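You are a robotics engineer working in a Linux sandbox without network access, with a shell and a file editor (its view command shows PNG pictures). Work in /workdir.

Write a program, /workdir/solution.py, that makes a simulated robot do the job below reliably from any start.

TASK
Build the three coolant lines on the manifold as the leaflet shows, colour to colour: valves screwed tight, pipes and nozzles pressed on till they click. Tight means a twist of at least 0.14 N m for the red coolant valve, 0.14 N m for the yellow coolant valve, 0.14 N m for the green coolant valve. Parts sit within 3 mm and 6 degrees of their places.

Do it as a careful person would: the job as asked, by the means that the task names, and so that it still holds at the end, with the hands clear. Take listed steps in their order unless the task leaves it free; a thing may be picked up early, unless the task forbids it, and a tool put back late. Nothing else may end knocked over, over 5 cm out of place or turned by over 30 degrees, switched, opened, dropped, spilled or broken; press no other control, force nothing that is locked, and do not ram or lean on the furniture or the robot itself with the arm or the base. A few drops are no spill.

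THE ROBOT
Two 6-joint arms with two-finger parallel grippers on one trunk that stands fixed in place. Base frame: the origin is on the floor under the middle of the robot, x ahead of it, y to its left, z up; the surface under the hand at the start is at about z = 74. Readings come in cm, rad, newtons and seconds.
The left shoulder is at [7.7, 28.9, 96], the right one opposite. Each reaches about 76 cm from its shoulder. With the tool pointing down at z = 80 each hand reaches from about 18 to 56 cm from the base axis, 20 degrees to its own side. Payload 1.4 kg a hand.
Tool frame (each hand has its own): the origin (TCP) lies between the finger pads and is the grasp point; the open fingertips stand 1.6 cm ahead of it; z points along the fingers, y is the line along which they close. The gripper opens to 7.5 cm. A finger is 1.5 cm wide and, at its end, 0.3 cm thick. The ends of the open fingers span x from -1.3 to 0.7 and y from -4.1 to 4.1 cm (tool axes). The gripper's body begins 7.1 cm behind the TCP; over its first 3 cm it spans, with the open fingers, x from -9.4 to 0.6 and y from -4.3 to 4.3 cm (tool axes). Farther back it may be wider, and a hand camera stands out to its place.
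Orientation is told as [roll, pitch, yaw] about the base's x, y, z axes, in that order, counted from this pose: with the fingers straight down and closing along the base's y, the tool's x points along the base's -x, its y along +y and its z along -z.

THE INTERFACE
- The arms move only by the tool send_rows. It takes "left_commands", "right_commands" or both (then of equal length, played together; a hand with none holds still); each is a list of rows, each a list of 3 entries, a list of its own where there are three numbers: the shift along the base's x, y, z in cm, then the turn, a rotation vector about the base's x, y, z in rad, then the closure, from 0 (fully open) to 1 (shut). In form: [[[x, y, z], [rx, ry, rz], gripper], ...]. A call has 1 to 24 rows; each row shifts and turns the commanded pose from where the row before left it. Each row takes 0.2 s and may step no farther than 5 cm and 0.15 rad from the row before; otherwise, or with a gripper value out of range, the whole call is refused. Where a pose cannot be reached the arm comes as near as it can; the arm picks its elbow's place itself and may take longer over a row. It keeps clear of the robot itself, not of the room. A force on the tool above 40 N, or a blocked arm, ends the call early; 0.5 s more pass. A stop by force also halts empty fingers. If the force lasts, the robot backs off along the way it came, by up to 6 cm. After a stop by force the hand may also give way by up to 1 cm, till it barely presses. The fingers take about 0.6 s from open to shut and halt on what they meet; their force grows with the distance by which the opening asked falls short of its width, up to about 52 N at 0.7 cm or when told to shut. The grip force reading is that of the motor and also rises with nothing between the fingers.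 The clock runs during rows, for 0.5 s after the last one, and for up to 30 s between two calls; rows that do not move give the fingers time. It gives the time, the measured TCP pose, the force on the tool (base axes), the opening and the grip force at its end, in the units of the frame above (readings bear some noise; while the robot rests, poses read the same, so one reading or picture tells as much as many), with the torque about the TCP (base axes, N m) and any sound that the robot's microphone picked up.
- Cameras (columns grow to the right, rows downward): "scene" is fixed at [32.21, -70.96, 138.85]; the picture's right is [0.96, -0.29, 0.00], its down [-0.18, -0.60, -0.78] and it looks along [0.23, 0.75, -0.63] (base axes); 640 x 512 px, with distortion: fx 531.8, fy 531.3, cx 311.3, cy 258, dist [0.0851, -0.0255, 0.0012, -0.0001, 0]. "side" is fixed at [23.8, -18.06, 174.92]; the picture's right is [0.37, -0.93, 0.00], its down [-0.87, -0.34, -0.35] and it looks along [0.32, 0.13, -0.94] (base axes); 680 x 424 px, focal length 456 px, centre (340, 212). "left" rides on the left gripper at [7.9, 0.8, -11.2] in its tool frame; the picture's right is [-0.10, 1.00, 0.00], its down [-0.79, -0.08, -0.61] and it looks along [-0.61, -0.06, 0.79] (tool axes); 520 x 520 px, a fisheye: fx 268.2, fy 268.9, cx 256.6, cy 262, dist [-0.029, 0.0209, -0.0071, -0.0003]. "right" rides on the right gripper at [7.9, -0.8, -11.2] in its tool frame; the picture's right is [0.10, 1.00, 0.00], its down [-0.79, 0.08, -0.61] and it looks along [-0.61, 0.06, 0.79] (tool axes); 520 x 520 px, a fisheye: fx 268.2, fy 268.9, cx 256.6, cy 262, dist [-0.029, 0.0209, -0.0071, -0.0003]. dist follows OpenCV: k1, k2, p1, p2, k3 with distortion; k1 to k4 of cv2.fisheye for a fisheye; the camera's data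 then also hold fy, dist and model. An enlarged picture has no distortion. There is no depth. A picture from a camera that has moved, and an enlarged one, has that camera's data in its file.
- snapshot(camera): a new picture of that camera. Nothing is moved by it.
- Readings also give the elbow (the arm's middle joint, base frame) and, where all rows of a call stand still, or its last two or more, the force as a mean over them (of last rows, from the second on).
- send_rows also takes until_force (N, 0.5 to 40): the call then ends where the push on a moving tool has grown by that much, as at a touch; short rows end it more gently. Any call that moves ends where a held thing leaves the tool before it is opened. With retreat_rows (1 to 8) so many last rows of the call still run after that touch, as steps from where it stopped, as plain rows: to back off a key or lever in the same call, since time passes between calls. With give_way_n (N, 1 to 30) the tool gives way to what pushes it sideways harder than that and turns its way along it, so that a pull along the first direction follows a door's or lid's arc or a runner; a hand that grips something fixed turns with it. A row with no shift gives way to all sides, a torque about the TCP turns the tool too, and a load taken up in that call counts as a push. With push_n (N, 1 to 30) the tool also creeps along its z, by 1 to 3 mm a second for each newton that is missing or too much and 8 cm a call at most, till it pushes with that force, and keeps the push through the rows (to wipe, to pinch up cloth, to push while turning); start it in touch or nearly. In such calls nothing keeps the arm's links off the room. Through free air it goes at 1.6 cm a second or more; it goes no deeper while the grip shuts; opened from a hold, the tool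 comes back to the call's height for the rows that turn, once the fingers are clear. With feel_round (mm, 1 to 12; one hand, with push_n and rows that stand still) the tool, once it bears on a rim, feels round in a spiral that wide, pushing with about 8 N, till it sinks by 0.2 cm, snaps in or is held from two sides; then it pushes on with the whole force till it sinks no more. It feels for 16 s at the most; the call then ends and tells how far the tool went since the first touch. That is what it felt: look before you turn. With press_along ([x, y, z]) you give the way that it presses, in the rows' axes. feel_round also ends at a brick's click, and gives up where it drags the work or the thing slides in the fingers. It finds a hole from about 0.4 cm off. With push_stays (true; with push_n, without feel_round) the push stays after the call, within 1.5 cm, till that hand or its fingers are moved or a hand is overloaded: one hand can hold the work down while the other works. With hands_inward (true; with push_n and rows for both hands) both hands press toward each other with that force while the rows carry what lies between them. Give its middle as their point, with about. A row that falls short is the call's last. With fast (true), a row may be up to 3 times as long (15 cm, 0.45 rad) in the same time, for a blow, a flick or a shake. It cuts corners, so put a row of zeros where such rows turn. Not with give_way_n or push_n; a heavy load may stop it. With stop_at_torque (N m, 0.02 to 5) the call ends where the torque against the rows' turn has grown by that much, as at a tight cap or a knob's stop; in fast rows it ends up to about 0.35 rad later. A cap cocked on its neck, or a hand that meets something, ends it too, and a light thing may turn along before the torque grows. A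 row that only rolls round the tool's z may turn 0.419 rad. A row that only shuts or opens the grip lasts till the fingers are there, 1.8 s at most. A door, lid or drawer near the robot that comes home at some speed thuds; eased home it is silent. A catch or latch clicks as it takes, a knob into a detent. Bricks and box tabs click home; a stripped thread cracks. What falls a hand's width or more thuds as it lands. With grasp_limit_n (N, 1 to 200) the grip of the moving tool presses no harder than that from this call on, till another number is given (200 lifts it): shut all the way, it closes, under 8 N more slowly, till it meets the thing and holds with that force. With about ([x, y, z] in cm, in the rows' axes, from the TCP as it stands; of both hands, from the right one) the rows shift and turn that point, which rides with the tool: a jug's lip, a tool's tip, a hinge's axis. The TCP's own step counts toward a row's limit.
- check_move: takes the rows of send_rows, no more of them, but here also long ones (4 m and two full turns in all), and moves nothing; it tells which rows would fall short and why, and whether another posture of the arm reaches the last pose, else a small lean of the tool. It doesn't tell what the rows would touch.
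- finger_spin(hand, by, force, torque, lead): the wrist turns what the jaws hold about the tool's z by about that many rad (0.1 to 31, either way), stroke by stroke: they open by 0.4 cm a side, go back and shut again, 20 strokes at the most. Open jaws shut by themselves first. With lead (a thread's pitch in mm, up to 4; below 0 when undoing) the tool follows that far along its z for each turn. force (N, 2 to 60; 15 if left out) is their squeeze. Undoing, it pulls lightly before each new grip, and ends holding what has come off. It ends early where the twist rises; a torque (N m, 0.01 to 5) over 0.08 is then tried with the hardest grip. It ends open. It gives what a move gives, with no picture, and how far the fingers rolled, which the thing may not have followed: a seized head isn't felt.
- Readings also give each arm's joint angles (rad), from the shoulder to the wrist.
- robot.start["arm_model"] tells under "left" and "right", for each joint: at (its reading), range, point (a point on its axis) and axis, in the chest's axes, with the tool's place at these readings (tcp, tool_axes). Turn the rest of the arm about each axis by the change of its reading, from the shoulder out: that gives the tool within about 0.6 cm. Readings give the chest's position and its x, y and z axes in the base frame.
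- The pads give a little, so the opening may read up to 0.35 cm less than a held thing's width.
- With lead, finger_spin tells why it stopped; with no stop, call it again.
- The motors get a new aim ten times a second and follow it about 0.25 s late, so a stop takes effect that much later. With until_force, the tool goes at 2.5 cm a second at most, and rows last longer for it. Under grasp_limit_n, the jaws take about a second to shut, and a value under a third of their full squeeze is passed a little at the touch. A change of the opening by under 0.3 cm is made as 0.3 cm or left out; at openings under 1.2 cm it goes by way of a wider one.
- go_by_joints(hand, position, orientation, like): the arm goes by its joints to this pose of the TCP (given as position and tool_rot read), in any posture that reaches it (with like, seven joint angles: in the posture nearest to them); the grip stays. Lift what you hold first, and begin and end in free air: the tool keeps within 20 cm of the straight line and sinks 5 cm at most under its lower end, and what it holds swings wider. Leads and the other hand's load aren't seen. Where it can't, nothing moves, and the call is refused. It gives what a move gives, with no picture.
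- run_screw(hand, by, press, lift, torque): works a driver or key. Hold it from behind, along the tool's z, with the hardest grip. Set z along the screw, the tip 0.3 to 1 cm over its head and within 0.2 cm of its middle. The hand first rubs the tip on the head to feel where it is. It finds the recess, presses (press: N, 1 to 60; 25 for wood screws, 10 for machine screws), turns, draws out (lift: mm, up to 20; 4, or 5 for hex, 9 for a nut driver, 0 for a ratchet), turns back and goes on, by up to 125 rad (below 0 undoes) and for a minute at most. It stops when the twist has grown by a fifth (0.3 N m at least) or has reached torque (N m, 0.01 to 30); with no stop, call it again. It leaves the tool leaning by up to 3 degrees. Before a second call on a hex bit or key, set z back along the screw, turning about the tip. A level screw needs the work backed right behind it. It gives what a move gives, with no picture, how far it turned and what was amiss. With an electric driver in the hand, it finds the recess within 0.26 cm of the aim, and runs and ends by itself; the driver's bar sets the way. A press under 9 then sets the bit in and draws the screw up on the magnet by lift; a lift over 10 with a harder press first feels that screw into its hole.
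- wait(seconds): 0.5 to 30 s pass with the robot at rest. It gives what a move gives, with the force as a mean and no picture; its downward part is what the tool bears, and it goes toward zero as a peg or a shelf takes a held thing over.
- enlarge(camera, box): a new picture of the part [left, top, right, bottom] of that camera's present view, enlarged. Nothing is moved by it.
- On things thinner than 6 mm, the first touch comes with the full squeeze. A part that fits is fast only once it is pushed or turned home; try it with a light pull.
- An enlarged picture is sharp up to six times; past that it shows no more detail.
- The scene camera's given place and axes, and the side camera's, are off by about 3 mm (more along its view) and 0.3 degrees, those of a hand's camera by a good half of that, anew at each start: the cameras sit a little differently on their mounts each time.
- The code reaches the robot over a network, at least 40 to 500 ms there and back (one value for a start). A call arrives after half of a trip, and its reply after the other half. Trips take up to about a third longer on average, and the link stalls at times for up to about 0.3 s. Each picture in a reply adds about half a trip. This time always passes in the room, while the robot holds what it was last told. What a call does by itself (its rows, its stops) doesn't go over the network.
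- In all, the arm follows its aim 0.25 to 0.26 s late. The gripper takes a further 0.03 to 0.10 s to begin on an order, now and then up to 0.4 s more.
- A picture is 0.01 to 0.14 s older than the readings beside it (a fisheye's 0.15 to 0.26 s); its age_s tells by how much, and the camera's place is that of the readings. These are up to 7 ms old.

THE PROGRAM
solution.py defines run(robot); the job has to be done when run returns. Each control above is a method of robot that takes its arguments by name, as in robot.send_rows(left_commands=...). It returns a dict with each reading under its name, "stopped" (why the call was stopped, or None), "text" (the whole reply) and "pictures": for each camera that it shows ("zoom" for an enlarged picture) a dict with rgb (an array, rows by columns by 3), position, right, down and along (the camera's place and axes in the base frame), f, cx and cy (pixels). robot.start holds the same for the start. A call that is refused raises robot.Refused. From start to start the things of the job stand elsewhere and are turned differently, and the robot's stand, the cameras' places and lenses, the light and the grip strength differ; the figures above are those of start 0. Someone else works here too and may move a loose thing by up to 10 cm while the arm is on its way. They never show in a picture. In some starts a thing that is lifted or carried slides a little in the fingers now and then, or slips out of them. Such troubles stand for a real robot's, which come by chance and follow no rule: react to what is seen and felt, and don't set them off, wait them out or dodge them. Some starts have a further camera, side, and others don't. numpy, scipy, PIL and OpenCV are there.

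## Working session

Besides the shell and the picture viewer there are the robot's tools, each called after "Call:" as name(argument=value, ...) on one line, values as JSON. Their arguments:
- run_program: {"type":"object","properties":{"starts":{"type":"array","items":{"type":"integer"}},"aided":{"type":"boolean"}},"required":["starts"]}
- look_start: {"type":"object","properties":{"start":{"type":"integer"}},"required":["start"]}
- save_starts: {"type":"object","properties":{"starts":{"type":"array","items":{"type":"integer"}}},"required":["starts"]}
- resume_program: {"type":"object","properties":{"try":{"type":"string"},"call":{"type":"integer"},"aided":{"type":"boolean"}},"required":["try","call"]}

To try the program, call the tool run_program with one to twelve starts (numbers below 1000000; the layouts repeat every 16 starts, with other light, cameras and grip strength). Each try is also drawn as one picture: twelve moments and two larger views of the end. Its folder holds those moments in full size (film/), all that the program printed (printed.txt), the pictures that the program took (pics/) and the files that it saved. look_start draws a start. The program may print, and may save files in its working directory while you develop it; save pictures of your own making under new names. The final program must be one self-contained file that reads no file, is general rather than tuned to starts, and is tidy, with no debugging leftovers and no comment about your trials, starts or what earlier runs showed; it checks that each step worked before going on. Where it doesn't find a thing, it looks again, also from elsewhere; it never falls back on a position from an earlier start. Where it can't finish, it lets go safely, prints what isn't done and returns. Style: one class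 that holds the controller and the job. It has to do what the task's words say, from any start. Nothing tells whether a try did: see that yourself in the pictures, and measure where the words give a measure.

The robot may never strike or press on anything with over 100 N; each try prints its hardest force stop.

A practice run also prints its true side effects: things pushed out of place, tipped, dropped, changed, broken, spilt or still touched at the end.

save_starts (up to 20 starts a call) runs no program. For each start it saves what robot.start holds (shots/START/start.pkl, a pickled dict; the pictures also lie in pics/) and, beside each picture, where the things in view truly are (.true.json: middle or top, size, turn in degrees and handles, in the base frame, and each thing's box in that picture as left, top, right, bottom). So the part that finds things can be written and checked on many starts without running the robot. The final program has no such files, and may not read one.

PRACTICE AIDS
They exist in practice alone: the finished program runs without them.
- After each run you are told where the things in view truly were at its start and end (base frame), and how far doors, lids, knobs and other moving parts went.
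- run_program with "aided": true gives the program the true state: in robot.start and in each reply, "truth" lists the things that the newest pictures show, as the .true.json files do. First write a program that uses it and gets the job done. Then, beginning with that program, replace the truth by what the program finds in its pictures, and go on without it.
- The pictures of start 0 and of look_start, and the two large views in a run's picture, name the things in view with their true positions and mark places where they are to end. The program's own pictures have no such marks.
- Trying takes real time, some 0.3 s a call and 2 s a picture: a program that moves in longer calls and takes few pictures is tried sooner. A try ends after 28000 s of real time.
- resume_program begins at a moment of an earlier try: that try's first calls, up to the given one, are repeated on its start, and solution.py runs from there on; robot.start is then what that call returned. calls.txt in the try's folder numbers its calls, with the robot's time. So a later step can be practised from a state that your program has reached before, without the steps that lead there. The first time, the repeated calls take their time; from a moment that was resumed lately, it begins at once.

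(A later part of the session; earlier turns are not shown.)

```bash
cd /workdir; cat dev/src/f_job.py
```

```text
# ---------------------------------------------------------------- the job

class CoolantLines:
    """Finds the things, steers both arms and builds the three lines."""

    def __init__(self, robot):
        self.robot = robot
        self.random = np.random.default_rng(1)
        self.bench = np.eye(4)
        self.leaflet = None
        self.lenses = {name: make_view(picture, given_pose(picture), name)
                       for name, picture in robot.start['pictures'].items()}
        self.parts = [Record(colour=colour, kind=kind, shape=shape, frame=None, holder=None, handy=False,
                             in_port=False, mounted=False, tried_by=None, moves=0, misses=0, score=0)
                      for (colour, kind), shape in SHAPES.items()]
        self.foreseen = []
        self.clicked = self.moving = False
        self.arms = {name: self.new_arm(name) for name in ('right', 'left')}
        self.fixed_cameras = [name for name in ('side', 'scene') if name in self.lenses]
        self.read(robot.start)

    def new_arm(self, name):
        start = self.robot.start
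        base = pose(place=np.array(start['arm_model'][name]['point'][0]) * [1, 1, 0] + start['chest position'] * Z)
        tool = self.tool_reading(start, name)
        return Record(name=name, base=base, root=base, command=tool, adrift=False, closure=0.0, held=None,
                      errors=new_errors(), mount=inverse(tool) @ self.lenses[name].frame, rest=None)

    # ------------------------------------------------------------ readings and moves

    @staticmethod
    def tool_reading(reply, name):
        rotation = Rotation.from_euler('xyz', reply[name + '_tool_rot']).as_matrix() @ np.diag([-1, 1, -1])
        return pose(rotation, reply[name + '_position'])

    def read(self, reply):
        for name, arm in self.arms.items():
            arm.aim, arm.motors = solve_joints(arm.base, np.array([arm.command, self.tool_reading(reply, name)]))
            arm.joints = arm.motors - PLAY * np.clip((arm.aim - arm.motors) / DEAD_BAND, -1, 1)
            arm.hand = hand_at(arm, arm.joints)
            arm.opening = reply[name + '_grip_width']
            force = reply.get(name + '_mean force', reply[name + '_contact_force'])
            arm.load = (np.array([force, reply[name + '_ft_torque']]) @ self.bench[:3, :3]).ravel()
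            if arm.held:
                arm.held.frame = arm.hand @ arm.grip
        self.clicked |= 'heard: snap' in reply.get('text', '')

    def send(self, arm, waypoints, **options):
        """Commands the arm through these joint angles. Tells whether the rows ran to their end."""
        aims, self.moving = self.rows_through(arm, waypoints), True
        for first in range(0, len(aims), 24):
            command, rows = arm.command, []
            for aim in aims[first:first + 24]:
                step = twist_between(command, chain(arm.base, aim).tool)
                step /= max(1, length(step[:3]) / 4.9, length(step[3:]) / 0.148)
                step = np.round(step / ROW_GRAIN) * ROW_GRAIN
                command = moved(command, step)
                rows.append([step[:3].tolist(), step[3:].tolist(), arm.closure])
            reply = self.robot.send_rows(**{arm.name + '_commands': rows}, **options)
            arm.command = command
            for each in self.arms.values():
                if reply['stopped'] or each is arm and 'out of reach' in reply['text']:
                    each.command, each.adrift = self.tool_reading(reply, each.name), True
            self.read(reply)
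            if arm.held and (arm.opening < 0.3 or 'left the tool' in str(reply['stopped'])):
                arm.held.frame = arm.held.holder = arm.held = None
                ensure(False, 'it slipped out of the fingers')
            if reply['stopped']:
                return False
        return True

    def anchor(self, arm):
        """Sets the commanded pose to a known one. It is lost when a call of either arm is cut short."""
        reply = self.robot.wait(seconds=0.5)
        command = self.tool_reading(reply, arm.name)
        place, attitude, joints = (reply[f'{arm.name}_{key}'] for key in ('position', 'tool_rot', 'joint angles'))
        with suppress(self.robot.Refused):
            reply = self.robot.go_by_joints(hand=arm.name, position=place, orientation=attitude, like=joints)
            arm.command, arm.adrift = command, False
        self.read(reply)

    @staticmethod
    def rows_through(arm, waypoints):
        """Joint angles from the present aim through the waypoints, in steps that a row may take."""
        aims, last = [], arm.aim
        for waypoint in waypoints:
            tools = chain(arm.base, np.linspace(last, waypoint, 41)).tool
            shifts = length(np.diff(tools[:, :3, 3], axis=0))
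            turns = length(np.diff(tools[:, :3, :3], axis=0).reshape(-1, 9)) / np.sqrt(2)
            run = np.r_[0, np.cumsum(np.maximum(shifts / 4.5, turns / 0.135) + 1e-6)]
            shares = np.interp(np.linspace(0, run[-1], 1 + int(np.ceil(run[-1]))), run, np.linspace(0, 1, 41))
            aims += list(last + np.outer(shares[1:], waypoint - last))
            last = waypoint
        return np.array(aims)

    def travel(self, arm, goal):
        """Takes the arm round the things to these joint angles. Tells whether it got there."""
        for _ in range(2):
            self.anchor(arm)
            route = self.route(arm, goal)
            if route is None:
                return False
            if self.send(arm, [*np.repeat(route, 2, 0), goal, goal]):
                return True
        return False

    def follow(self, arm, hands, force=np.zeros(3), free=False, **options):
        """Leads the hand through these poses, each joint's command being ahead by its friction and
        by what this force takes. A hand that is in free air is anchored first if need be."""
        if free and arm.adrift:
            self.anchor(arm)
        path = np.vstack([arm.joints, joints_for(arm, np.array(hands))])
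        lead, aims = np.clip(arm.aim - arm.joints, -2.5 * DEAD_BAND, 2.5 * DEAD_BAND), []
        for k in range(1, len(path)):
            way = path[min(k + 2, len(path) - 1)] - path[k - 1]
            turning = (np.abs(way) > 0.05 * DEG) & (way * lead < 0.5 * DEAD_BAND * np.abs(way))
            lead = np.where(turning, np.sign(way) * (0.8 * DEAD_BAND + PLAY), lead)
            aims.append(path[k] + lead)
        links = chain(arm.root, path[1:])
        aims = aims + lead_for(links, force, links.tool[:, :3, 3])
        return self.send(arm, np.clip(aims, LOWEST - [0, 0, 0.1, 0, 0, 0], HIGHEST), **options)

    def glide(self, arm, goal, step=1.5, **options):
        """Moves the hand straight to this pose, by this many cm a row."""
        twist = twist_between(arm.hand, goal)
        count = int(np.ceil(max(length(twist[:3]), 12 * length(twist[3:]), 1e-3) / step))
        return self.follow(arm, moved(arm.hand, np.outer(np.arange(1, count + 1) / count, twist)), **options)

    def settle(self, arm, goal, tolerance):
        """Brings the hand to this pose through free air."""
        for tries in range(8):
            self.glide(arm, goal, free=True)
            miss = twist_between(arm.hand, goal)
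            if max(length(miss[:3]), 10 * length(miss[3:])) < (tolerance if tries < 4 else 0.2 * tries - 0.4):
                return
        ensure(False, 'the hand does not get to it')

    def set_jaws(self, arm, opening, force=FULL_GRIP):
        arm.closure = float(np.clip(1 - opening / FULL_OPENING, 0, 1))
        self.send(arm, [arm.aim], grasp_limit_n=force)

    # ------------------------------------------------------------ free room

    def known_parts(self, *skipped):
        return [part for part in self.parts if part.frame is not None and not among(part, skipped)]

    @staticmethod
    def arm_balls(arm, joints, opening=None, hands=None):
        hands = hand_at(arm, joints) if hands is None else hands
        balls = [link_balls(chain(arm.root, joints)),
                 carry_balls(hands, hand_balls(arm.opening if opening is None else opening))]
        return np.concatenate(balls, -2)

    def room(self, arm, balls, *skipped, floor=True, now=False):
        """For each set of balls, the gap to the nearest thing, up to 3 cm. Unless this is asked
        for now, the other arm counts as parked."""
        gaps = [np.min(balls[..., 2] - balls[..., 3], -1) + 0.3] * floor + [gap_to_box(balls, *box) for box in FIXTURES]
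        gaps += [gap_to_part(balls, part) for part in self.known_parts(arm.held, *skipped) + self.foreseen]
        if self.leaflet is not None:
            box = carry(self.leaflet, corners(LEAFLET[0], [LEAFLET_DEPTH, *LEAFLET[2, 1:]]))
            gaps.append(gap_to(balls, partial(leaflet_distance, self.leaflet), box.min(0), box.max(0)))
        outer = carry_balls(self.bench, balls[..., 4 * floor:, :])
        gaps += [gap_to_box(outer, *box) for box in ROBOT_BOXES]
        for other in self.arms.values():
            if other is not arm:
                links = chain(other.root, other.joints if now or other.rest is None else other.rest)
                hull = np.vstack([link_balls(links), carry_balls(links.tool, HAND_HULL)])
                gaps.append(gap_to(balls, lambda points: np.min(cdist(points, hull[:, :3]) - hull[:, 3], 1),
                                   hull[:, :3].min(0) - 7, hull[:, :3].max(0) + 7))
        return np.min(gaps, axis=0)

    def arm_room(self, arm, joints):
        """The gap round the arm and what it holds at each of these joint angles."""
        hands = hand_at(arm, joints)
        balls = self.arm_balls(arm, joints, hands=hands)
        if arm.held:
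            balls = np.concatenate([balls, carry_balls(hands @ arm.grip, part_balls(arm.held))], -2)
        return self.room(arm, balls, now=True)

    def route(self, arm, goal):
        """Waypoints to the goal that keep clear of everything, or None. Branches grow from both
        ends, upward, backward and toward the shoulder, till two of them can be joined."""
        ends = np.array([arm.joints, goal])
        places, tight = chain(arm.root, ends).tool[:, :3, 3], self.arm_room(arm, ends) - 0.25

        def clear(start, end, margin):
            path = np.linspace(start, end, 2 + int(length((end - start) * REACHES)))
            away = length(chain(arm.root, path).tool[:, None, :3, 3] - places)
            needed = np.minimum(np.min(tight + 0.1 * margin * away, 1), margin)
            return (self.arm_room(arm, path) >= needed).all()

        trees = [[ends[:1]], [ends[1:]]]
        for count in range(500):
            own, others = trees[count % 2], trees[1 - count % 2]
            branch, margin = own[self.random.integers(len(own))], np.interp(count, (200, 400), (2.0, 1.2))
            if count:
                hand, spread = chain(arm.root, branch[-1]).tool, self.random.uniform(0, min(0.2 + count / 50, 1))
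                ways = np.array([Z, -hand[:3, 2], unit((arm.root - hand)[:3, 3] * [1, 1, 0])])
                via = solve_joints(arm.root, shifted(hand, 16 * spread * self.random.uniform(0, 1, 3) ** 2 @ ways))
                via = np.clip(via + self.random.normal(0, 0.25 * spread ** 2, 6), LOWEST + 0.1, HIGHEST - 0.1)
                if not clear(branch[-1], via, margin):
                    continue
                branch = np.vstack([branch, via])
                own.append(branch)
            for other in sorted(others, key=lambda other: length((other[-1] - branch[-1]) * REACHES))[:2]:
                if clear(branch[-1], other[-1], margin):
                    points = list(np.vstack([branch, other[::-1]] if count % 2 == 0 else [other, branch[::-1]]))
                    for k in range(len(points) - 2, 0, -1):
                        if clear(points[k - 1], points[k + 1], margin):
                            del points[k]
                    return points[1:]
        return None

    # ------------------------------------------------------------ looking

    def lens(self, camera):
        """The camera's lens at its present pose."""
        lens = self.lenses[camera]
        if camera in self.arms:
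            lens.frame = self.arms[camera].hand @ self.arms[camera].mount
        return lens

    def picture(self, camera, point=None, radius=7.0):
        """A new view, enlarged round the point if one is given; None if that is out of sight."""
        if self.moving:
            self.read(self.robot.wait(seconds=0.5))
        self.moving, lens = False, self.lens(camera)
        if point is None:
            picture = self.robot.snapshot(camera=camera)['pictures'][camera]
        else:
            centre, size = project(lens, point), np.array(lens.hidden.shape[::-1])
            if not in_sight(lens, centre):
                return None
            half = np.clip(radius * pixels_per_cm(lens, point), size.min() / 12, size.min() / 3) * size / size.min()
            centre = np.clip(centre, half, size - half)
            box = np.rint(np.r_[centre - half, centre + half]).astype(int).tolist()
            picture = self.robot.enlarge(camera=camera, box=box)['pictures']['zoom']
        view = make_view(picture, lens.frame, camera)
        view.leaflet = self.leaflet
        self.mask_robot(view)
        return view

    def mask_robot(self, view):
        if view.camera not in self.arms:
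            fill_ahead(view, view.hidden, carry(inverse(self.bench), corners((0, -42, 74), (16, 42, 89))))
        for arm in self.arms.values():
            balls = self.arm_balls(arm, arm.joints, hands=arm.hand)
            if view.camera == arm.name:
                balls = balls[-len(hand_balls(0)):-len(PALM)]
                fill_ahead(view, view.hidden, carry(arm.hand, PALM_FACE))
            mask_balls(view, balls)

    def printed_areas(self, view):
        """Where the view shows the parts' colours on other things: rings, labels, barb and leaflet."""
        layer = np.zeros_like(view.hidden)
        patches = [corners(*BARB)]
        for colour, port in PORTS.items():
            patches += [port + circle(1.85), corners((-2, port[1] - 1.5, 2.6), (-2, port[1] + 1.5, 3.75))]
        if self.leaflet is not None:
            face = [np.linspace(a + 0.05 * (b - a), b, 12) for a, b in zip(np.linspace(*LEAFLET[:2], 12),
                                                                           np.linspace(*LEAFLET[:1:-1], 12))]
            patches.append(carry(self.leaflet, np.vstack(face)))
        for points in patches:
            fill_ahead(view, layer, points)
        return grown(layer, 1)

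    def measure(self, arm, views, bodies=(), freedoms=(), reach=0.5):
        """Fits the fixtures and these parts to the views and learns from it where the hand is."""
        links, pivot = chain(arm.root, arm.joints), arm.hand[:3, 3]
        spread = hand_spread(arm.errors, arm.joints, links) * 2 + spread_of(0.06, 0.15 * DEG)
        hand, own = Record(frame=arm.hand), [view for view in views if view.camera == arm.name]
        whole = freedom([hand] + own + [arm.held] * bool(arm.held), spread, pivot)
        slack = [freedom([view], spread_of(0.07, 0.04 * DEG), view.frame[:3, 3])
                 for view in views if view.camera != arm.name]
        doubt = np.sqrt(np.trace(spread[3:, 3:]))
        for rough in (doubt > 1.2 * DEG, True):
            if rough:
                twist = np.r_[0, 0, 0, rough_turn(own[0], self.known_parts(), np.clip(3 * doubt, 0.06, 0.16))]
                for thing in whole.things:
                    thing.frame = moved(thing.frame, twist, own[0].frame[:3, 3])
            adjust(views, [FIXED, *bodies], [whole, *freedoms, *slack], self.known_parts(), 1.0 if rough else reach)
            if rough or own[0].share > 0.35 or FIXED.share > 0.6:
                break
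        sure = own[0].share > 0.35 and (FIXED.found > 25 and FIXED.share > 0.4
                                        or any(body.share > 0.55 and not body.holder for body in bodies))
        if sure:
            information = np.linalg.inv(whole.left) - np.linalg.inv(spread)
            noise = np.linalg.inv(information + np.linalg.inv(spread_of(10, 1)))
            seen = noise @ np.linalg.solve(whole.left, twist_between(arm.hand, hand.frame))
            learn_error(arm.errors, arm.joints, links, twist_between(links.tool, arm.hand) + seen,
                        noise + spread_of(0.03, 0.05 * DEG))
        if arm.held:
            arm.grip = inverse(hand.frame) @ arm.held.frame
        arm.hand = hand_at(arm, arm.joints)
        if arm.held:
            arm.held.frame = arm.hand @ arm.grip
        return sure, hand.frame

    def find_bench(self):
        """Finds the manifold and fits the fixed cameras to it. Tells whether it was found."""
        views = [self.picture(camera) for camera in self.fixed_cameras]
        score, bench = max((find_ports(view, (45, 0), 55, TABLE_HEIGHT + PORT_HEIGHT, np.arange(-80, 81, 2) * DEG)
                            for view in views), key=lambda result: result[0])
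        if score < 0.1:
            return False
        self.place_robot(inverse(bench))
        for view in views:
            view.frame = self.lenses[view.camera].frame = inverse(bench) @ view.frame
        return True

    def fit_fixed_cameras(self):
        """Fits the fixed cameras, and the arms' bases along with them, to the fixtures."""
        views = [self.picture(camera) for camera in self.fixed_cameras]
        robot = Record(frame=inverse(self.bench))
        whole = freedom([robot] + views, spread_of([1, 1, 0.05], [1e-4, 1e-4, 2 * DEG]), np.zeros(3))
        mounts = [freedom([view], spread_of(0.4, 0.35 * DEG), view.frame[:3, 3]) for view in views]
        for view, mount in zip(views, mounts):
            mount.twist[3:] = rough_turn(view, [], 2.5 * DEG)
            view.frame = moved(view.frame, mount.twist)
        adjust(views, [FIXED], [whole] + mounts, [], 0.7)
        for view, mount in zip(views[:], mounts):
            self.lenses[view.camera].frame = view.frame
            close = self.close_views([view.camera], 2 * Z, 14)
            for things in (views, whole.things, mount.things):
                things += close
        adjust(views, [FIXED], [whole] + mounts, [], 0.3)
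        for view in views:
            self.lenses[view.camera].frame = view.frame
        self.place_robot(robot.frame)
        self.leaflet = find_leaflet(views[:len(mounts)])[1]

    def place_robot(self, frame):
        self.bench = inverse(frame)
        for arm in self.arms.values():
            arm.root = frame @ arm.base
            arm.hand = hand_at(arm, arm.joints)

    def park(self, arm):
        """Takes the arm to where it hides least of the table and is out of the other's way."""
        if arm.rest is None:
            outward = np.sign(arm.base[1, 3]) * np.arange(-30, 111, 10) * DEG
            choices = np.array([[azimuth, 0.05, 1.75, 1.25, 0, 0] for azimuth in outward])
            balls = self.arm_balls(arm, choices)
            table = np.array(list(product(range(-24, 22, 4), range(-44, 45, 4), [1])))
            costs = 3 * np.abs(outward) + 2 * np.maximum(45 - length(hand_at(arm, choices)[:, :2, 3]), 0)
            for camera in self.fixed_cameras:
                costs += [hidden_by(each, self.lenses[camera].frame[:3, 3], table).sum() for each in balls]
            arm.rest = choices[np.argmin(costs + 1000 * (self.room(arm, balls) < 2))]
        return np.abs(arm.joints - arm.rest).max() < 0.1 or self.travel(arm, arm.rest)

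    def take_turn(self, arm):
        """Gets the other arm out of this one's way."""
        ensure(not arm.held, 'the hand is not free')
        for other in self.arms.values():
            if other is not arm:
                self.park(other)

    def look_from(self, arm, point, distance=28.0, novelty=0.0):
        """Takes the hand's camera to a steep view of the point; with novelty, to a posture unlike
        those that it has been seen in. Tells whether it got there."""
        bearing = np.arctan2(*carry(inverse(arm.root), point)[1::-1])
        joints = self.random.uniform([bearing - 0.6, -0.3, 0.7, -0.6, -0.7, -1.6],
                                     [bearing + 0.6, 1.3, 2.3, 1.4, 0.7, 1.6], (6000, 6))
        hands = chain(arm.root, joints).tool
        eyes = hands @ arm.mount
        ways = point - eyes[:, :3, 3]
        costs = (4 * angle_between(ways, eyes[:, :3, 2] - 0.15 * eyes[:, :3, 1]) + 2 * angle_between(ways, -Z)
                 + np.abs(length(ways) - distance) / 8 + 0.3 * length(joints - arm.joints)
                 + 9 * (hands[:, 2, 3] < 12))
        if novelty and len(arm.errors.joints):
            costs -= novelty * np.min(length((joints[:, None] - arm.errors.joints) * [2, 2, 2, 1.5, 1.5, 0.7]), 1)
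        best = joints[np.argsort(costs)[:60]]
        return any(self.travel(arm, goal) for goal in best[self.arm_room(arm, best) > 2.5][:3])

    def calibrate(self, arm):
        """Looks at the manifold from several postures to learn where the hand truly is."""
        self.take_turn(arm)
        for _ in range(8):
            if len(arm.errors.joints) >= 3:
                return True
            if self.look_from(arm, self.random.uniform(-4, 4) * Y, 28, 1.5):
                self.measure(arm, [self.picture(arm.name)])
        return False

    def weigh_for(self, view, colour, others, border=0.1):
        """Weighs the view for this colour, leaving out prints and what the other parts account for."""
        unknown = self.printed_areas(view)
        for part in others:
            if part.colour == colour or part.frame[2, 2] > 0.8:
                unknown |= silhouette(view, part, border)
        weigh(view, colour, unknown)

    def loose_parts(self, colour):
        return [part for part in self.parts
                if part.colour == colour and not (part.mounted or part.holder or part.in_port)]

    def recognise(self, views, point, wanted):
        """Names and places the loose parts that the views show near the point: the wanted ones,
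        which are of one colour, and those of that colour that were last seen there."""
        colour = wanted[0].colour
        loose = [part for part in self.loose_parts(colour) if among(part, wanted) or
                 part.frame is not None and length(middle(part) - point) < 7]
        others, trials, tried = self.known_parts(*loose), [], []
        while loose:
            for view in views:
                self.weigh_for(view, colour, others)
            for view in views:
                for pixel in stains(view, 0.5):
                    spot = at_height(view, pixel, 1.5)
                    fresh = all(length(spot - other) > 0.3 for seen, other in tried if seen is view)
                    if fresh and length(spot - point) < 6:
                        tried.append((view, spot))
                        trials += [(part, fitted(views, part, frame, others))
                                   for part in loose for frame in likely_poses(view, part, pixel)]
            part, best = max(trials, key=lambda trial: trial[1].score, default=(None, None))
            if not trials or best.score < 0.55:
                break
            part.frame, part.score = best.frame, best.score
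            others, loose = others + [best], [other for other in loose if other is not part]
            trials = [trial for trial in trials
                      if trial[0] is not part and gap_to_part(part_balls_at(trial[1]), best) > -0.5]

    def close_views(self, cameras, point, radius):
        return list(filter(None, [self.picture(camera, point, radius) for camera in cameras]))

    def missing(self, view, part):
        """Whether the part's place is unknown or the view shows that it is no longer there."""
        if part.frame is None:
            return True
        self.weigh_for(view, part.colour, self.known_parts(part))
        return likeness(view, part)[0] < -0.15 and in_sight(view, project(view, middle(part)))

    def search(self, camera):
        """Seeks the missing parts: enlarges each patch of their colours in the camera's view that
        no known part accounts for."""
        view = self.picture(camera)
        if camera in self.arms:
            self.measure(self.arms[camera], [view])
        cameras = [camera] + [other for other in self.fixed_cameras if other != camera]
        self.search_upright(cameras, [(part, peg) for part in self.parts if part.kind == 'pipe' for peg in RACK_PEGS])
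        self.search_upright(cameras, [(part, self.seat(part) + 0.3 * Z) for part in self.parts if self.due(part)])
        for colour in PORTS:
            visited = []
            for _ in range(6):
                wanted = [part for part in self.loose_parts(colour) if self.missing(view, part)]
                self.weigh_for(view, colour, self.known_parts(), 0.5)
                points = [at_height(view, pixel, 1.5) for pixel in stains(view, 0.4)]
                points = [point for point in points if all(length(point - other) > 3 for other in visited)]
                if not wanted or not points:
                    break
                visited.append(points[0])
                self.recognise(self.close_views(cameras, points[0], 10), points[0], wanted)

    def search_upright(self, cameras, choices):
        """Tries pairs of a part and a spot that it may stand on, and places the unknown parts that
        do, the likeliest first."""
        choices = [(part, spot) for part, spot in choices if part.frame is None]
        views = choices and self.close_views(cameras, np.mean([spot for _, spot in choices], 0) + 4 * Z, 13)
        while views and choices:
            others, trials = self.known_parts(), []
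            for part, spot in choices:
                for view in views:
                    self.weigh_for(view, part.colour, others)
                trials.append(fitted(views, part, pose(place=spot), others))
            best = int(np.argmax([trial.score for trial in trials]))
            if trials[best].score < 0.55:
                return
            part, taken = choices[best]
            part.frame, part.score = trials[best].frame, trials[best].score
            part.in_port = part.kind == 'valve'
            choices = [(other, spot) for other, spot in choices if other is not part and length(spot - taken) > 1]

    def search_table(self):
        for camera in self.fixed_cameras:
            self.search(camera)

    def survey(self, wanted):
        """Seeks the wanted parts, by the fixed cameras and then by the hands'. Tells whether all
        are found."""
        for arm in self.arms.values():
            self.park(arm)
        self.search_table()
        for x, y in ((6, 12), (6, -12), (8, 34), (8, -34), (-16, 22), (-16, -22), (-12, 45), (-12, -45), (-18, 0)):
            if all(part.frame is not None for part in wanted):
                return True
            point = np.array([x, y, 0.0])
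            arm = min(self.arms.values(), key=lambda arm: length(arm.root[:3, 3] - point))
            self.take_turn(arm)
            if self.look_from(arm, point, 34):
                self.search(arm.name)
        return all(part.frame is not None for part in wanted)

    def prepare(self):
        """Finds the manifold, with the arms swung aside if need be, then the hands and the parts."""
        for swings in range(4):
            if self.find_bench():
                break
            ensure(swings < 3, 'the manifold was not found')
            for arm in self.arms.values():
                self.send(arm, [arm.aim + np.sign(arm.base[1, 3]) * 0.75 * np.eye(6)[0]])
        for arm in self.arms.values():
            self.park(arm)
        self.fit_fixed_cameras()
        self.search_table()
        for arm in self.arms.values():
            ensure(self.calibrate(arm), f'the {arm.name} camera does not find the manifold')
        self.survey(self.parts)
```

```bash
cd /workdir; cat dev/src/b_models.py dev/dbg.py dev/x20.py dev/x34.py dev/lib.py dev/tail.py
```

```text
# ---------------------------------------------------------------- the things, as measured

TABLE_HEIGHT = 74.0
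TABLE = ((-36, -61, -5), (42.5, 61, 0))
PORT_HEIGHT = 4.2
PORTS = {'red': np.array([0, 7.5, PORT_HEIGHT]), 'yellow': np.array([0, 0, PORT_HEIGHT]),
         'green': np.array([0, -7.5, PORT_HEIGHT])}
BAR = ((-2, -11.25, 0), (2, 11.25, PORT_HEIGHT))
PLATE = ((-3.75, -13, 0), (3.75, 13, 0.7))
BARB = ((2, -4.5, 1.4), (5.2, -2.3, 3.5))
VALVE_RACK = ((-0.85, 16.55, 0), (5.85, 36.45, 1.7))
PIPE_RACK = ((-0.85, -36.45, 0), (5.85, -16.55, 0.7))
RACK_HOLES = [np.array([2.5, y, 1.7]) for y in (19.9, 26.5, 33.1)]
RACK_PEGS = [np.array([2.5, y, 0.7]) for y in (-19.9, -26.5, -33.1)]
FIXTURES = [BAR, PLATE, BARB, VALVE_RACK, PIPE_RACK]
LEAFLET = np.array([[0, -21, 0], [0, 21, 0], [13.5, 21, 26.5], [13.5, -21, 26.5]])
LEAFLET_DEPTH = 19.3
KINDS = ('valve', 'pipe', 'nozzle')
THREAD_LENGTH = 1.1
THREAD_LEFT = 0.4
SOCKET_DEPTH = 1.3
TWIST = 0.26
PUSHES = (18, 23, 28)
SWEEP_OPENING = 5.8
MAP_STEP = 0.04
LEVER = ((-0.2, 1.52, 2.0), (0.2, 2.05, 3.95))


def part_shape(pieces, extras=(), height=1.2, slope=0.0):
    """A part made of convex turned pieces, each a paint and a list of (height, radius). It lies
    with its middle at this height and its axis at this slope. Its map gives the distance from it
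    by height and radius."""
    solids = [(paint, np.vstack([circle(r, z) for z, r in outline])) for paint, outline in pieces]
    profile = np.array([point for _, outline in pieces for point in outline])
    z, r = np.mgrid[-4:profile[-1, 0] + 4:MAP_STEP, 0:6:MAP_STEP]
    inside = np.zeros(z.shape, bool)
    for _, outline in pieces:
        inside |= r <= np.interp(z, *np.transpose(outline), left=-1, right=-1)
    distances = (distance_transform_edt(~inside) - distance_transform_edt(inside)) * MAP_STEP
    heights = np.linspace(0.4, profile[-1, 0] - 0.4, int(profile[-1, 0] / 0.7))
    radii = np.interp(heights, z[:, 0], (inside * r).max(1))
    return Record(solids=solids + list(extras), length=profile[-1, 0], height=height, slope=slope,
                  map=distances, heights=heights, radii=radii)


def ball(top):
    return [(top - drop, np.sqrt(0.82 ** 2 - (drop - 0.65) ** 2))
            for drop in (1.3, 1.1, 0.85, 0.65, 0.45, 0.2, 0)]


def valve_shape():
    pieces = [('own', [(0, 0.55), (0.1, 0.62), (1.1, 0.62)]),
              ('own', [(1.1, 1.18), (4.1, 1.18), (4.25, 1.06)]), ('own', ball(5.6))]
    hexagon = np.vstack([circle(1.385, z, 6) for z in (1.1, 1.8)])
    stem = circle(0.45, 0, 12)[:, [0, 2, 1]] + [0, 0, 2.95]
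    return part_shape(pieces, [('own', hexagon), ('black', corners(*LEVER)),
                               ('black', np.vstack([stem + Y, stem + 1.5 * Y]))])


def pipe_shape(beads):
    pieces = [('own', [(0, 1.2), (1.4, 1.2)]), ('grey', [(1.4, 1.2), (2.35, 0.72)])]
    for z in 2.0 * np.arange(1, beads + 1):
        pieces.append(('grey', [(z + 0.35, 1.19), (z + 1.35, 1.19), (z + 2.35, 0.68)]))
    z = 2.0 * beads + 2
    return part_shape(pieces + [('grey', [(z + 0.35, 1.19), (z + 1.35, 1.19)]), ('grey', ball(z + 2.7))])


def nozzle_shape(waist, tip, height, slope):
    return part_shape([('own', [(0, 1.2), (1.43, 1.2), waist]), ('own', [waist] + tip)], (), height, slope)


# In the order of mounting: the lowest first, so that none stands in the hand's way to the next.
SHAPES = {
    ('red', 'valve'): valve_shape(),
    ('green', 'valve'): valve_shape(),
    ('yellow', 'valve'): valve_shape(),
    ('red', 'pipe'): pipe_shape(2),
    ('green', 'pipe'): pipe_shape(3),
    ('yellow', 'pipe'): pipe_shape(4),
    ('red', 'nozzle'): nozzle_shape((2.7, 0.55), [(5.0, 0.28)], 0.9, -14 * DEG),
    ('green', 'nozzle'): nozzle_shape((2.1, 0.86), [(3.45, 1.5), (3.8, 1.5)], 1.4, 5 * DEG),
    ('yellow', 'nozzle'): nozzle_shape((2.25, 0.9), [(3.4, 0.75)], 1.1, -12 * DEG),
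}


def fixture_edges():
    """Points on the edges of the manifold and the racks, with what lies on their inner side."""
    edges = []

    def add(points, inward, face, tone, rim=False):
        for point, way in zip(points, np.broadcast_to(inward, points.shape)):
            edges.append((point, way, face, tone, rim))

    def rectangle(middle, u, v, tone, step, rim):
        for along, out in ((u, v), (u, -v), (v, u), (v, -u)):
            spots = np.linspace(-0.85, 0.85, max(2, round(2 * length(along) / step)))
            add(middle + out + np.outer(spots, along), -unit(out), unit(np.cross(u, v)), tone, rim)

    for colour, port in PORTS.items():
        add(port + circle(1.28, 0, 24), circle(1, 0, 24), Z, colour)
        add(port + circle(1.78, 0, 24), -circle(1, 0, 24), Z, colour)
        rectangle(np.array([-2, port[1], 3.17]), 0.5 * Z, 1.4 * Y, colour, 0.5, False)
    for (low, high), tone in ((PLATE, 'blue'), (BAR, 'blue'), (VALVE_RACK, 'white'), (PIPE_RACK, 'white')):
        half = np.subtract(high, low) / 2
        rectangle(np.array(high) - half * [1, 1, 0], half[0] * X, half[1] * Y, tone, 1.2, True)
    for hole in RACK_HOLES:
        add(hole + circle(0.72, 0, 12), -circle(1, 0, 12), Z, 'grey')
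    points, inward, faces, tones, rims = map(np.array, zip(*edges))
    return Record(points=points, inward=inward, faces=faces, tones=tones, rims=rims, holder=None)


FIXED = fixture_edges()

import pickle, time, traceback, os
np.set_printoptions(precision=2, suppress=True, linewidth=200)
LOG = open('log.txt', 'w')
NOW = [0]
MAX_TROUBLES = [99]
def log(*a):
    print('%6.1f' % NOW[0], *a, file=LOG, flush=True)
SHOT = [0]
def shot(view, job, tag, bodies=None):
    im = np.ascontiguousarray(np.uint8(view.image[:, :, ::-1]))
    edge = cv2.dilate(view.hidden, np.ones((3, 3))) > view.hidden
    im[edge] = (255, 0, 255)
    parts = job.known_parts()
    for P, _, _ in outlines_in(view, [FIXED] + parts, parts):
        if len(P):
            for u in project(view, P): cv2.circle(im, tuple(int(x) for x in np.rint(u)), 0, (255, 255, 0), -1)
    SHOT[0] += 1
    cv2.imwrite('v%04d_%03d_%s_%s.jpg' % (NOW[0], SHOT[0], view.camera, tag), im, [1, 88])
def tw(t): return np.r_[t[:3], t[3:] / DEG]
def pp(part):
    if part.frame is None: return '%s %s ?' % (part.colour, part.kind)
    u = part.frame[:3, 2]
    return '%s %s %s head %.0f slope %.0f sc %.2f' % (part.colour, part.kind, middle(part), np.arctan2(u[1], u[0]) / DEG, np.arcsin(np.clip(u[2], -1, 1)) / DEG, part.score)
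class Spy:
    def __init__(s, robot): s.r = robot; s.start = robot.start; s.Refused = robot.Refused; s.n = 0
    def __getattr__(s, k):
        f = getattr(s.r, k)
        def g(**kw):
            r = f(**kw); s.n += 1
            NOW[0] = r.get('time_s', NOW[0])
            extra = [l for l in r['text'].split('\n') if l and not l.startswith(('left_', 'right_', 'time_s', 'chest', 'right joints', 'left joints', 'stops so far'))]
            if k not in ('snapshot', 'enlarge') and (r.get('stopped') or extra): log('  call', s.n, k, 'STOP' if r.get('stopped') else '', r.get('stopped') or '', extra)
            return r
        return g
class Dbg(CoolantLines):
    def measure(self, arm, views, *a, **k):
        before = arm.hand; r = super().measure(arm, views, *a, **k)
        log('measure', arm.name, [v.camera for v in views], r[0], 'fix', FIXED.found, round(FIXED.share, 2), 'own %.2f' % views[0].share, 'hand', tw(twist_between(before, r[1])), [(b.colour, b.kind, b.found, round(b.share, 2)) for b in (a[0] if a else k.get('bodies', ()))])
        for v in views: shot(v, self, 'm')
        return r
    def recognise(self, views, point, wanted):
        colour = wanted[0].colour; t = time.process_time(); old = [p.frame for p in self.parts]; r = super().recognise(views, point, wanted)
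        log('recognise', [v.camera for v in views], colour, [p.kind for p in wanted], point, [pp(p) for p, o in zip(self.parts, old) if p.frame is not o], '%.1fs' % (time.process_time() - t))
        for view in views: shot(view, self, colour)
        return r
    def search_upright(self, *a):
        old = [p.frame for p in self.parts]; super().search_upright(*a)
        new = [pp(p) for p, o in zip(self.parts, old) if p.frame is not o]
        if new: log('upright', new)
    def pick(self, part, plan):
        log('PICK', pp(part), pl(plan, part)); r = super().pick(part, plan); log('picked', r.opening); return r
    def plan_pick(self, arm, part, grips, near=None):
        r = super().plan_pick(arm, part, grips, near)
        if near is not None: log('replan', pl(r, part))
        return r
    def put_down(self, arm):
        part = arm.held; super().put_down(arm); log('PUT', pp(part))
    def drag(self, part, plan):
        log('DRAG', pp(part), pl(plan, part)); super().drag(part, plan); log('dragged', pp(part))
    def rake(self, part):
        log('RAKE', pp(part)); super().rake(part); log('raked', pp(part))
    def plan_rake(self, a, p):
        q = super().plan_rake(a, p)
        if q: log('rake plan', a.name, 'cost %.1f stroke %.2f' % (q.cost, q.stroke), 'way', q.way[:2], 'tip', carry(q.hand, FINGERTIP) - middle(p) * [1, 1, 0], 'lean %.0f' % (np.arccos(-q.hand[2, 2]) / DEG), np.rint(joints_for(a, q.hand) / DEG))
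        return q
    def insert(self, arm, seat, *a):
        part = arm.held; log('INSERT', part.colour, part.kind, arm.name, 'lever %.0f' % (np.arctan2(seat[1, 1], seat[0, 1]) / DEG), np.rint(joints_for(arm, seat @ inverse(arm.grip)) / DEG))
        self.seat_now = seat; super().insert(arm, seat, *a); log('inserted', (part.frame - seat)[:3, 3], arm.load)
    def glide(self, arm, goal, step=1.5, **k):
        r = super().glide(arm, goal, step, **k)
        if step == 0.3 and arm.held: log('down', (arm.held.frame - self.seat_now)[:3, 3], arm.load[:3])
        return r
    def push(self, arm, force):
        super().push(arm, force); log('push', force, self.clicked, arm.held.frame[:3, 3] - self.seat(arm.held))
    def look_at_valve(self, arm, valve):
        before = valve.frame; super().look_at_valve(arm, valve)
        log('valve', valve.colour, 'up %.2f' % (valve.frame[2, 3] - self.seat(valve)[2]), 'lever %.0f' % (np.arctan2(valve.frame[1, 1], valve.frame[0, 1]) / DEG), 'off %.0f' % (twist_between(before, valve.frame)[5] / DEG), 'share %.2f' % valve.share)
    def withstands_twist(self, arm, valve):
        r = super().withstands_twist(arm, valve); log('twist', r, arm.opening); return r
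    def attempt(self, step, part):
        self.steps = getattr(self, 'steps', 0) + 1
        if step.__name__ == 'mount' or not hasattr(self, 'saved_at') or self.robot.n > self.saved_at + 12: self.save('%02d' % self.steps); self.saved_at = self.robot.n
        log('STEP', self.steps, step.__name__, pp(part), 'cpu %.0f' % time.process_time())
        def logged(part):
            try: step(part)
            except Exception as e:
                log('TROUBLE', part.colour, part.kind, repr(e) if isinstance(e, RuntimeError) else traceback.format_exc()); raise
        super().attempt(logged, part)
        if sum(p.misses for p in self.parts) >= MAX_TROUBLES[0]: raise RuntimeError('too many troubles')
    def check_place(self, arm, part):
        r = super().check_place(arm, part); log('check_place', r, pp(part)); return r
    def settle(self, arm, goal, *a, **k):
        n = self.robot.n
        try: super().settle(arm, goal, *a, **k)
        finally: log('settle', self.robot.n - n, tw(twist_between(arm.hand, goal)))
    def set_jaws(self, arm, opening, *a):
        super().set_jaws(arm, opening, *a)
        if opening == 0: log('shut', arm.opening)
    def measure_grip(self, arm, *a, **k):
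        r = super().measure_grip(arm, *a, **k); g = arm.grip
        log('grip', 'open', arm.opening, 'foot', g[:3, 3], 'slant %.1f skew %.1f' % (np.arctan2(-g[0, 2], -g[2, 2]) / DEG, np.arcsin(g[1, 2]) / DEG), 'foot at', arm.held.frame[:3, 3], 'tilt', arm.held.frame[:2, 2] / DEG); return r
    def route(self, arm, goal):
        t = time.process_time(); r = super().route(arm, goal)
        if r is None or time.process_time() - t > 1: log('route', arm.name, r is not None and len(r), '%.1fs' % (time.process_time() - t), self.arm_room(arm, np.array([arm.joints, goal])))
        return r
    def save(self, tag):
        d = {k: v for k, v in vars(self).items() if k != 'robot'}
        d['lenses'] = {k: Record(**{**vars(v), 'image': None}) for k, v in self.lenses.items()}
        d['parts'] = self.parts; shapes = [p.shape for p in self.parts]
        for p in self.parts: p.shape = None
        pickle.dump(d, open('state_%s.pkl' % tag, 'wb')); log('SAVED', tag, 'at call', self.robot.n)
        for p, s in zip(self.parts, shapes): p.shape = s
    @classmethod
    def load(cls, robot, path):
        self = cls.__new__(cls); vars(self).update(pickle.load(open(path, 'rb'))); self.robot = robot
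        for p in self.parts: p.shape = SHAPES[p.colour, p.kind]; p.tried_by = getattr(p, 'tried_by', None)
        for a in self.arms.values(): a.adrift = True
        self.moving = True
        for v in self.lenses.values(): v.leaflet = None
        return self
def guarded(f):
    def run(robot):
        try: f(Spy(robot))
        except Exception: log(traceback.format_exc()); print(traceback.format_exc()[-150:])
    return run
def pl(plan, part):
    if not plan: return None
    g = inverse(plan.hand) @ part.frame
    return '%s cost %.1f open %.1f w %.1f foot %s slant %.0f lean %.0f q %s' % (plan.arm.name, plan.cost, plan.opening, plan.width, g[:3, 3], np.arctan2(-g[0, 2], -g[2, 2]) / DEG, np.arccos(-plan.hand[2, 2]) / DEG, np.rint(joints_for(plan.arm, plan.hand) / DEG))
@guarded
def run(robot):
    MAX_TROUBLES[0] = 22
    job = Dbg(robot); job.build(); log('END cpu', time.process_time())
class V(Dbg):
    def set_jaws(self, arm, opening, *a):
        super().set_jaws(arm, opening, *a)
        if opening == 0 and a:
            for c in [arm.name] + self.fixed_cameras:
                v = self.picture(c, arm.hand[:3, 3], 8)
                if v: shot(v, self, 'shut')
@guarded
def run(robot):
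    job = V.load(robot, '/workdir/runs/043_start179/state_09.pkl')
    p = job.part('green', 'valve')
    job.check = None
    job.recognise(job.close_views(job.fixed_cameras, middle(p), 10), middle(p), [p])
    for _ in range(3):
        if not p.handy: job.attempt(job.handy_pick, p)
import glob,pickle,json,sys,time,os
os.makedirs('/tmp/w',exist_ok=True); open('/tmp/w/all.py','w').write(''.join(open(f).read() for f in sorted(glob.glob('/workdir/dev/src/*.py')))); exec(compile(open('/tmp/w/all.py').read(),'/tmp/w/all.py','exec'))
os.makedirs('/tmp/w',exist_ok=True); _cwd=os.getcwd(); os.chdir('/tmp/w'); exec(compile(open('/workdir/dev/dbg.py').read(),'dbg','exec')); LOG=sys.stdout
def truth(s):
    T={}
    for f in glob.glob(f'/workdir/shots/{s%16}/pics/*.true.json'):
        for t in json.load(open(f))['things']:
            n=t['name'].split(); key=({'short':'red','long':'yellow','medium':'green'}.get(n[0],n[0]),n[-1]); T[key]=t
    return T
def true_bench(s):
    t=truth(s)['yellow','pipe']; R=spin(Z,(t['yaw']+90)*DEG); return pose(R,np.r_[t['centre'][:2],74]-R@[2.5,-19.9,0])
def state(run,tag): return Dbg.load(None,glob.glob(f'/workdir/runs/{run}/state_{tag}.pkl')[0])
def picfile(run,name):
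    d=json.load(open(f'/workdir/runs/{run}/pics/{name}.json')); d['rgb']=cv2.imread(f'/workdir/runs/{run}/pics/{name}.png')[:,:,::-1].copy(); return d
def fixed_view(job,run,name):
    d=picfile(run,name); cam=min(job.fixed_cameras,key=lambda c: length(carry(job.bench,job.lenses[c].frame[:3,3])-d['position']))
    return make_view(d,job.lenses[cam].frame,cam)


def run(robot):
    CoolantLines(robot).build()
```

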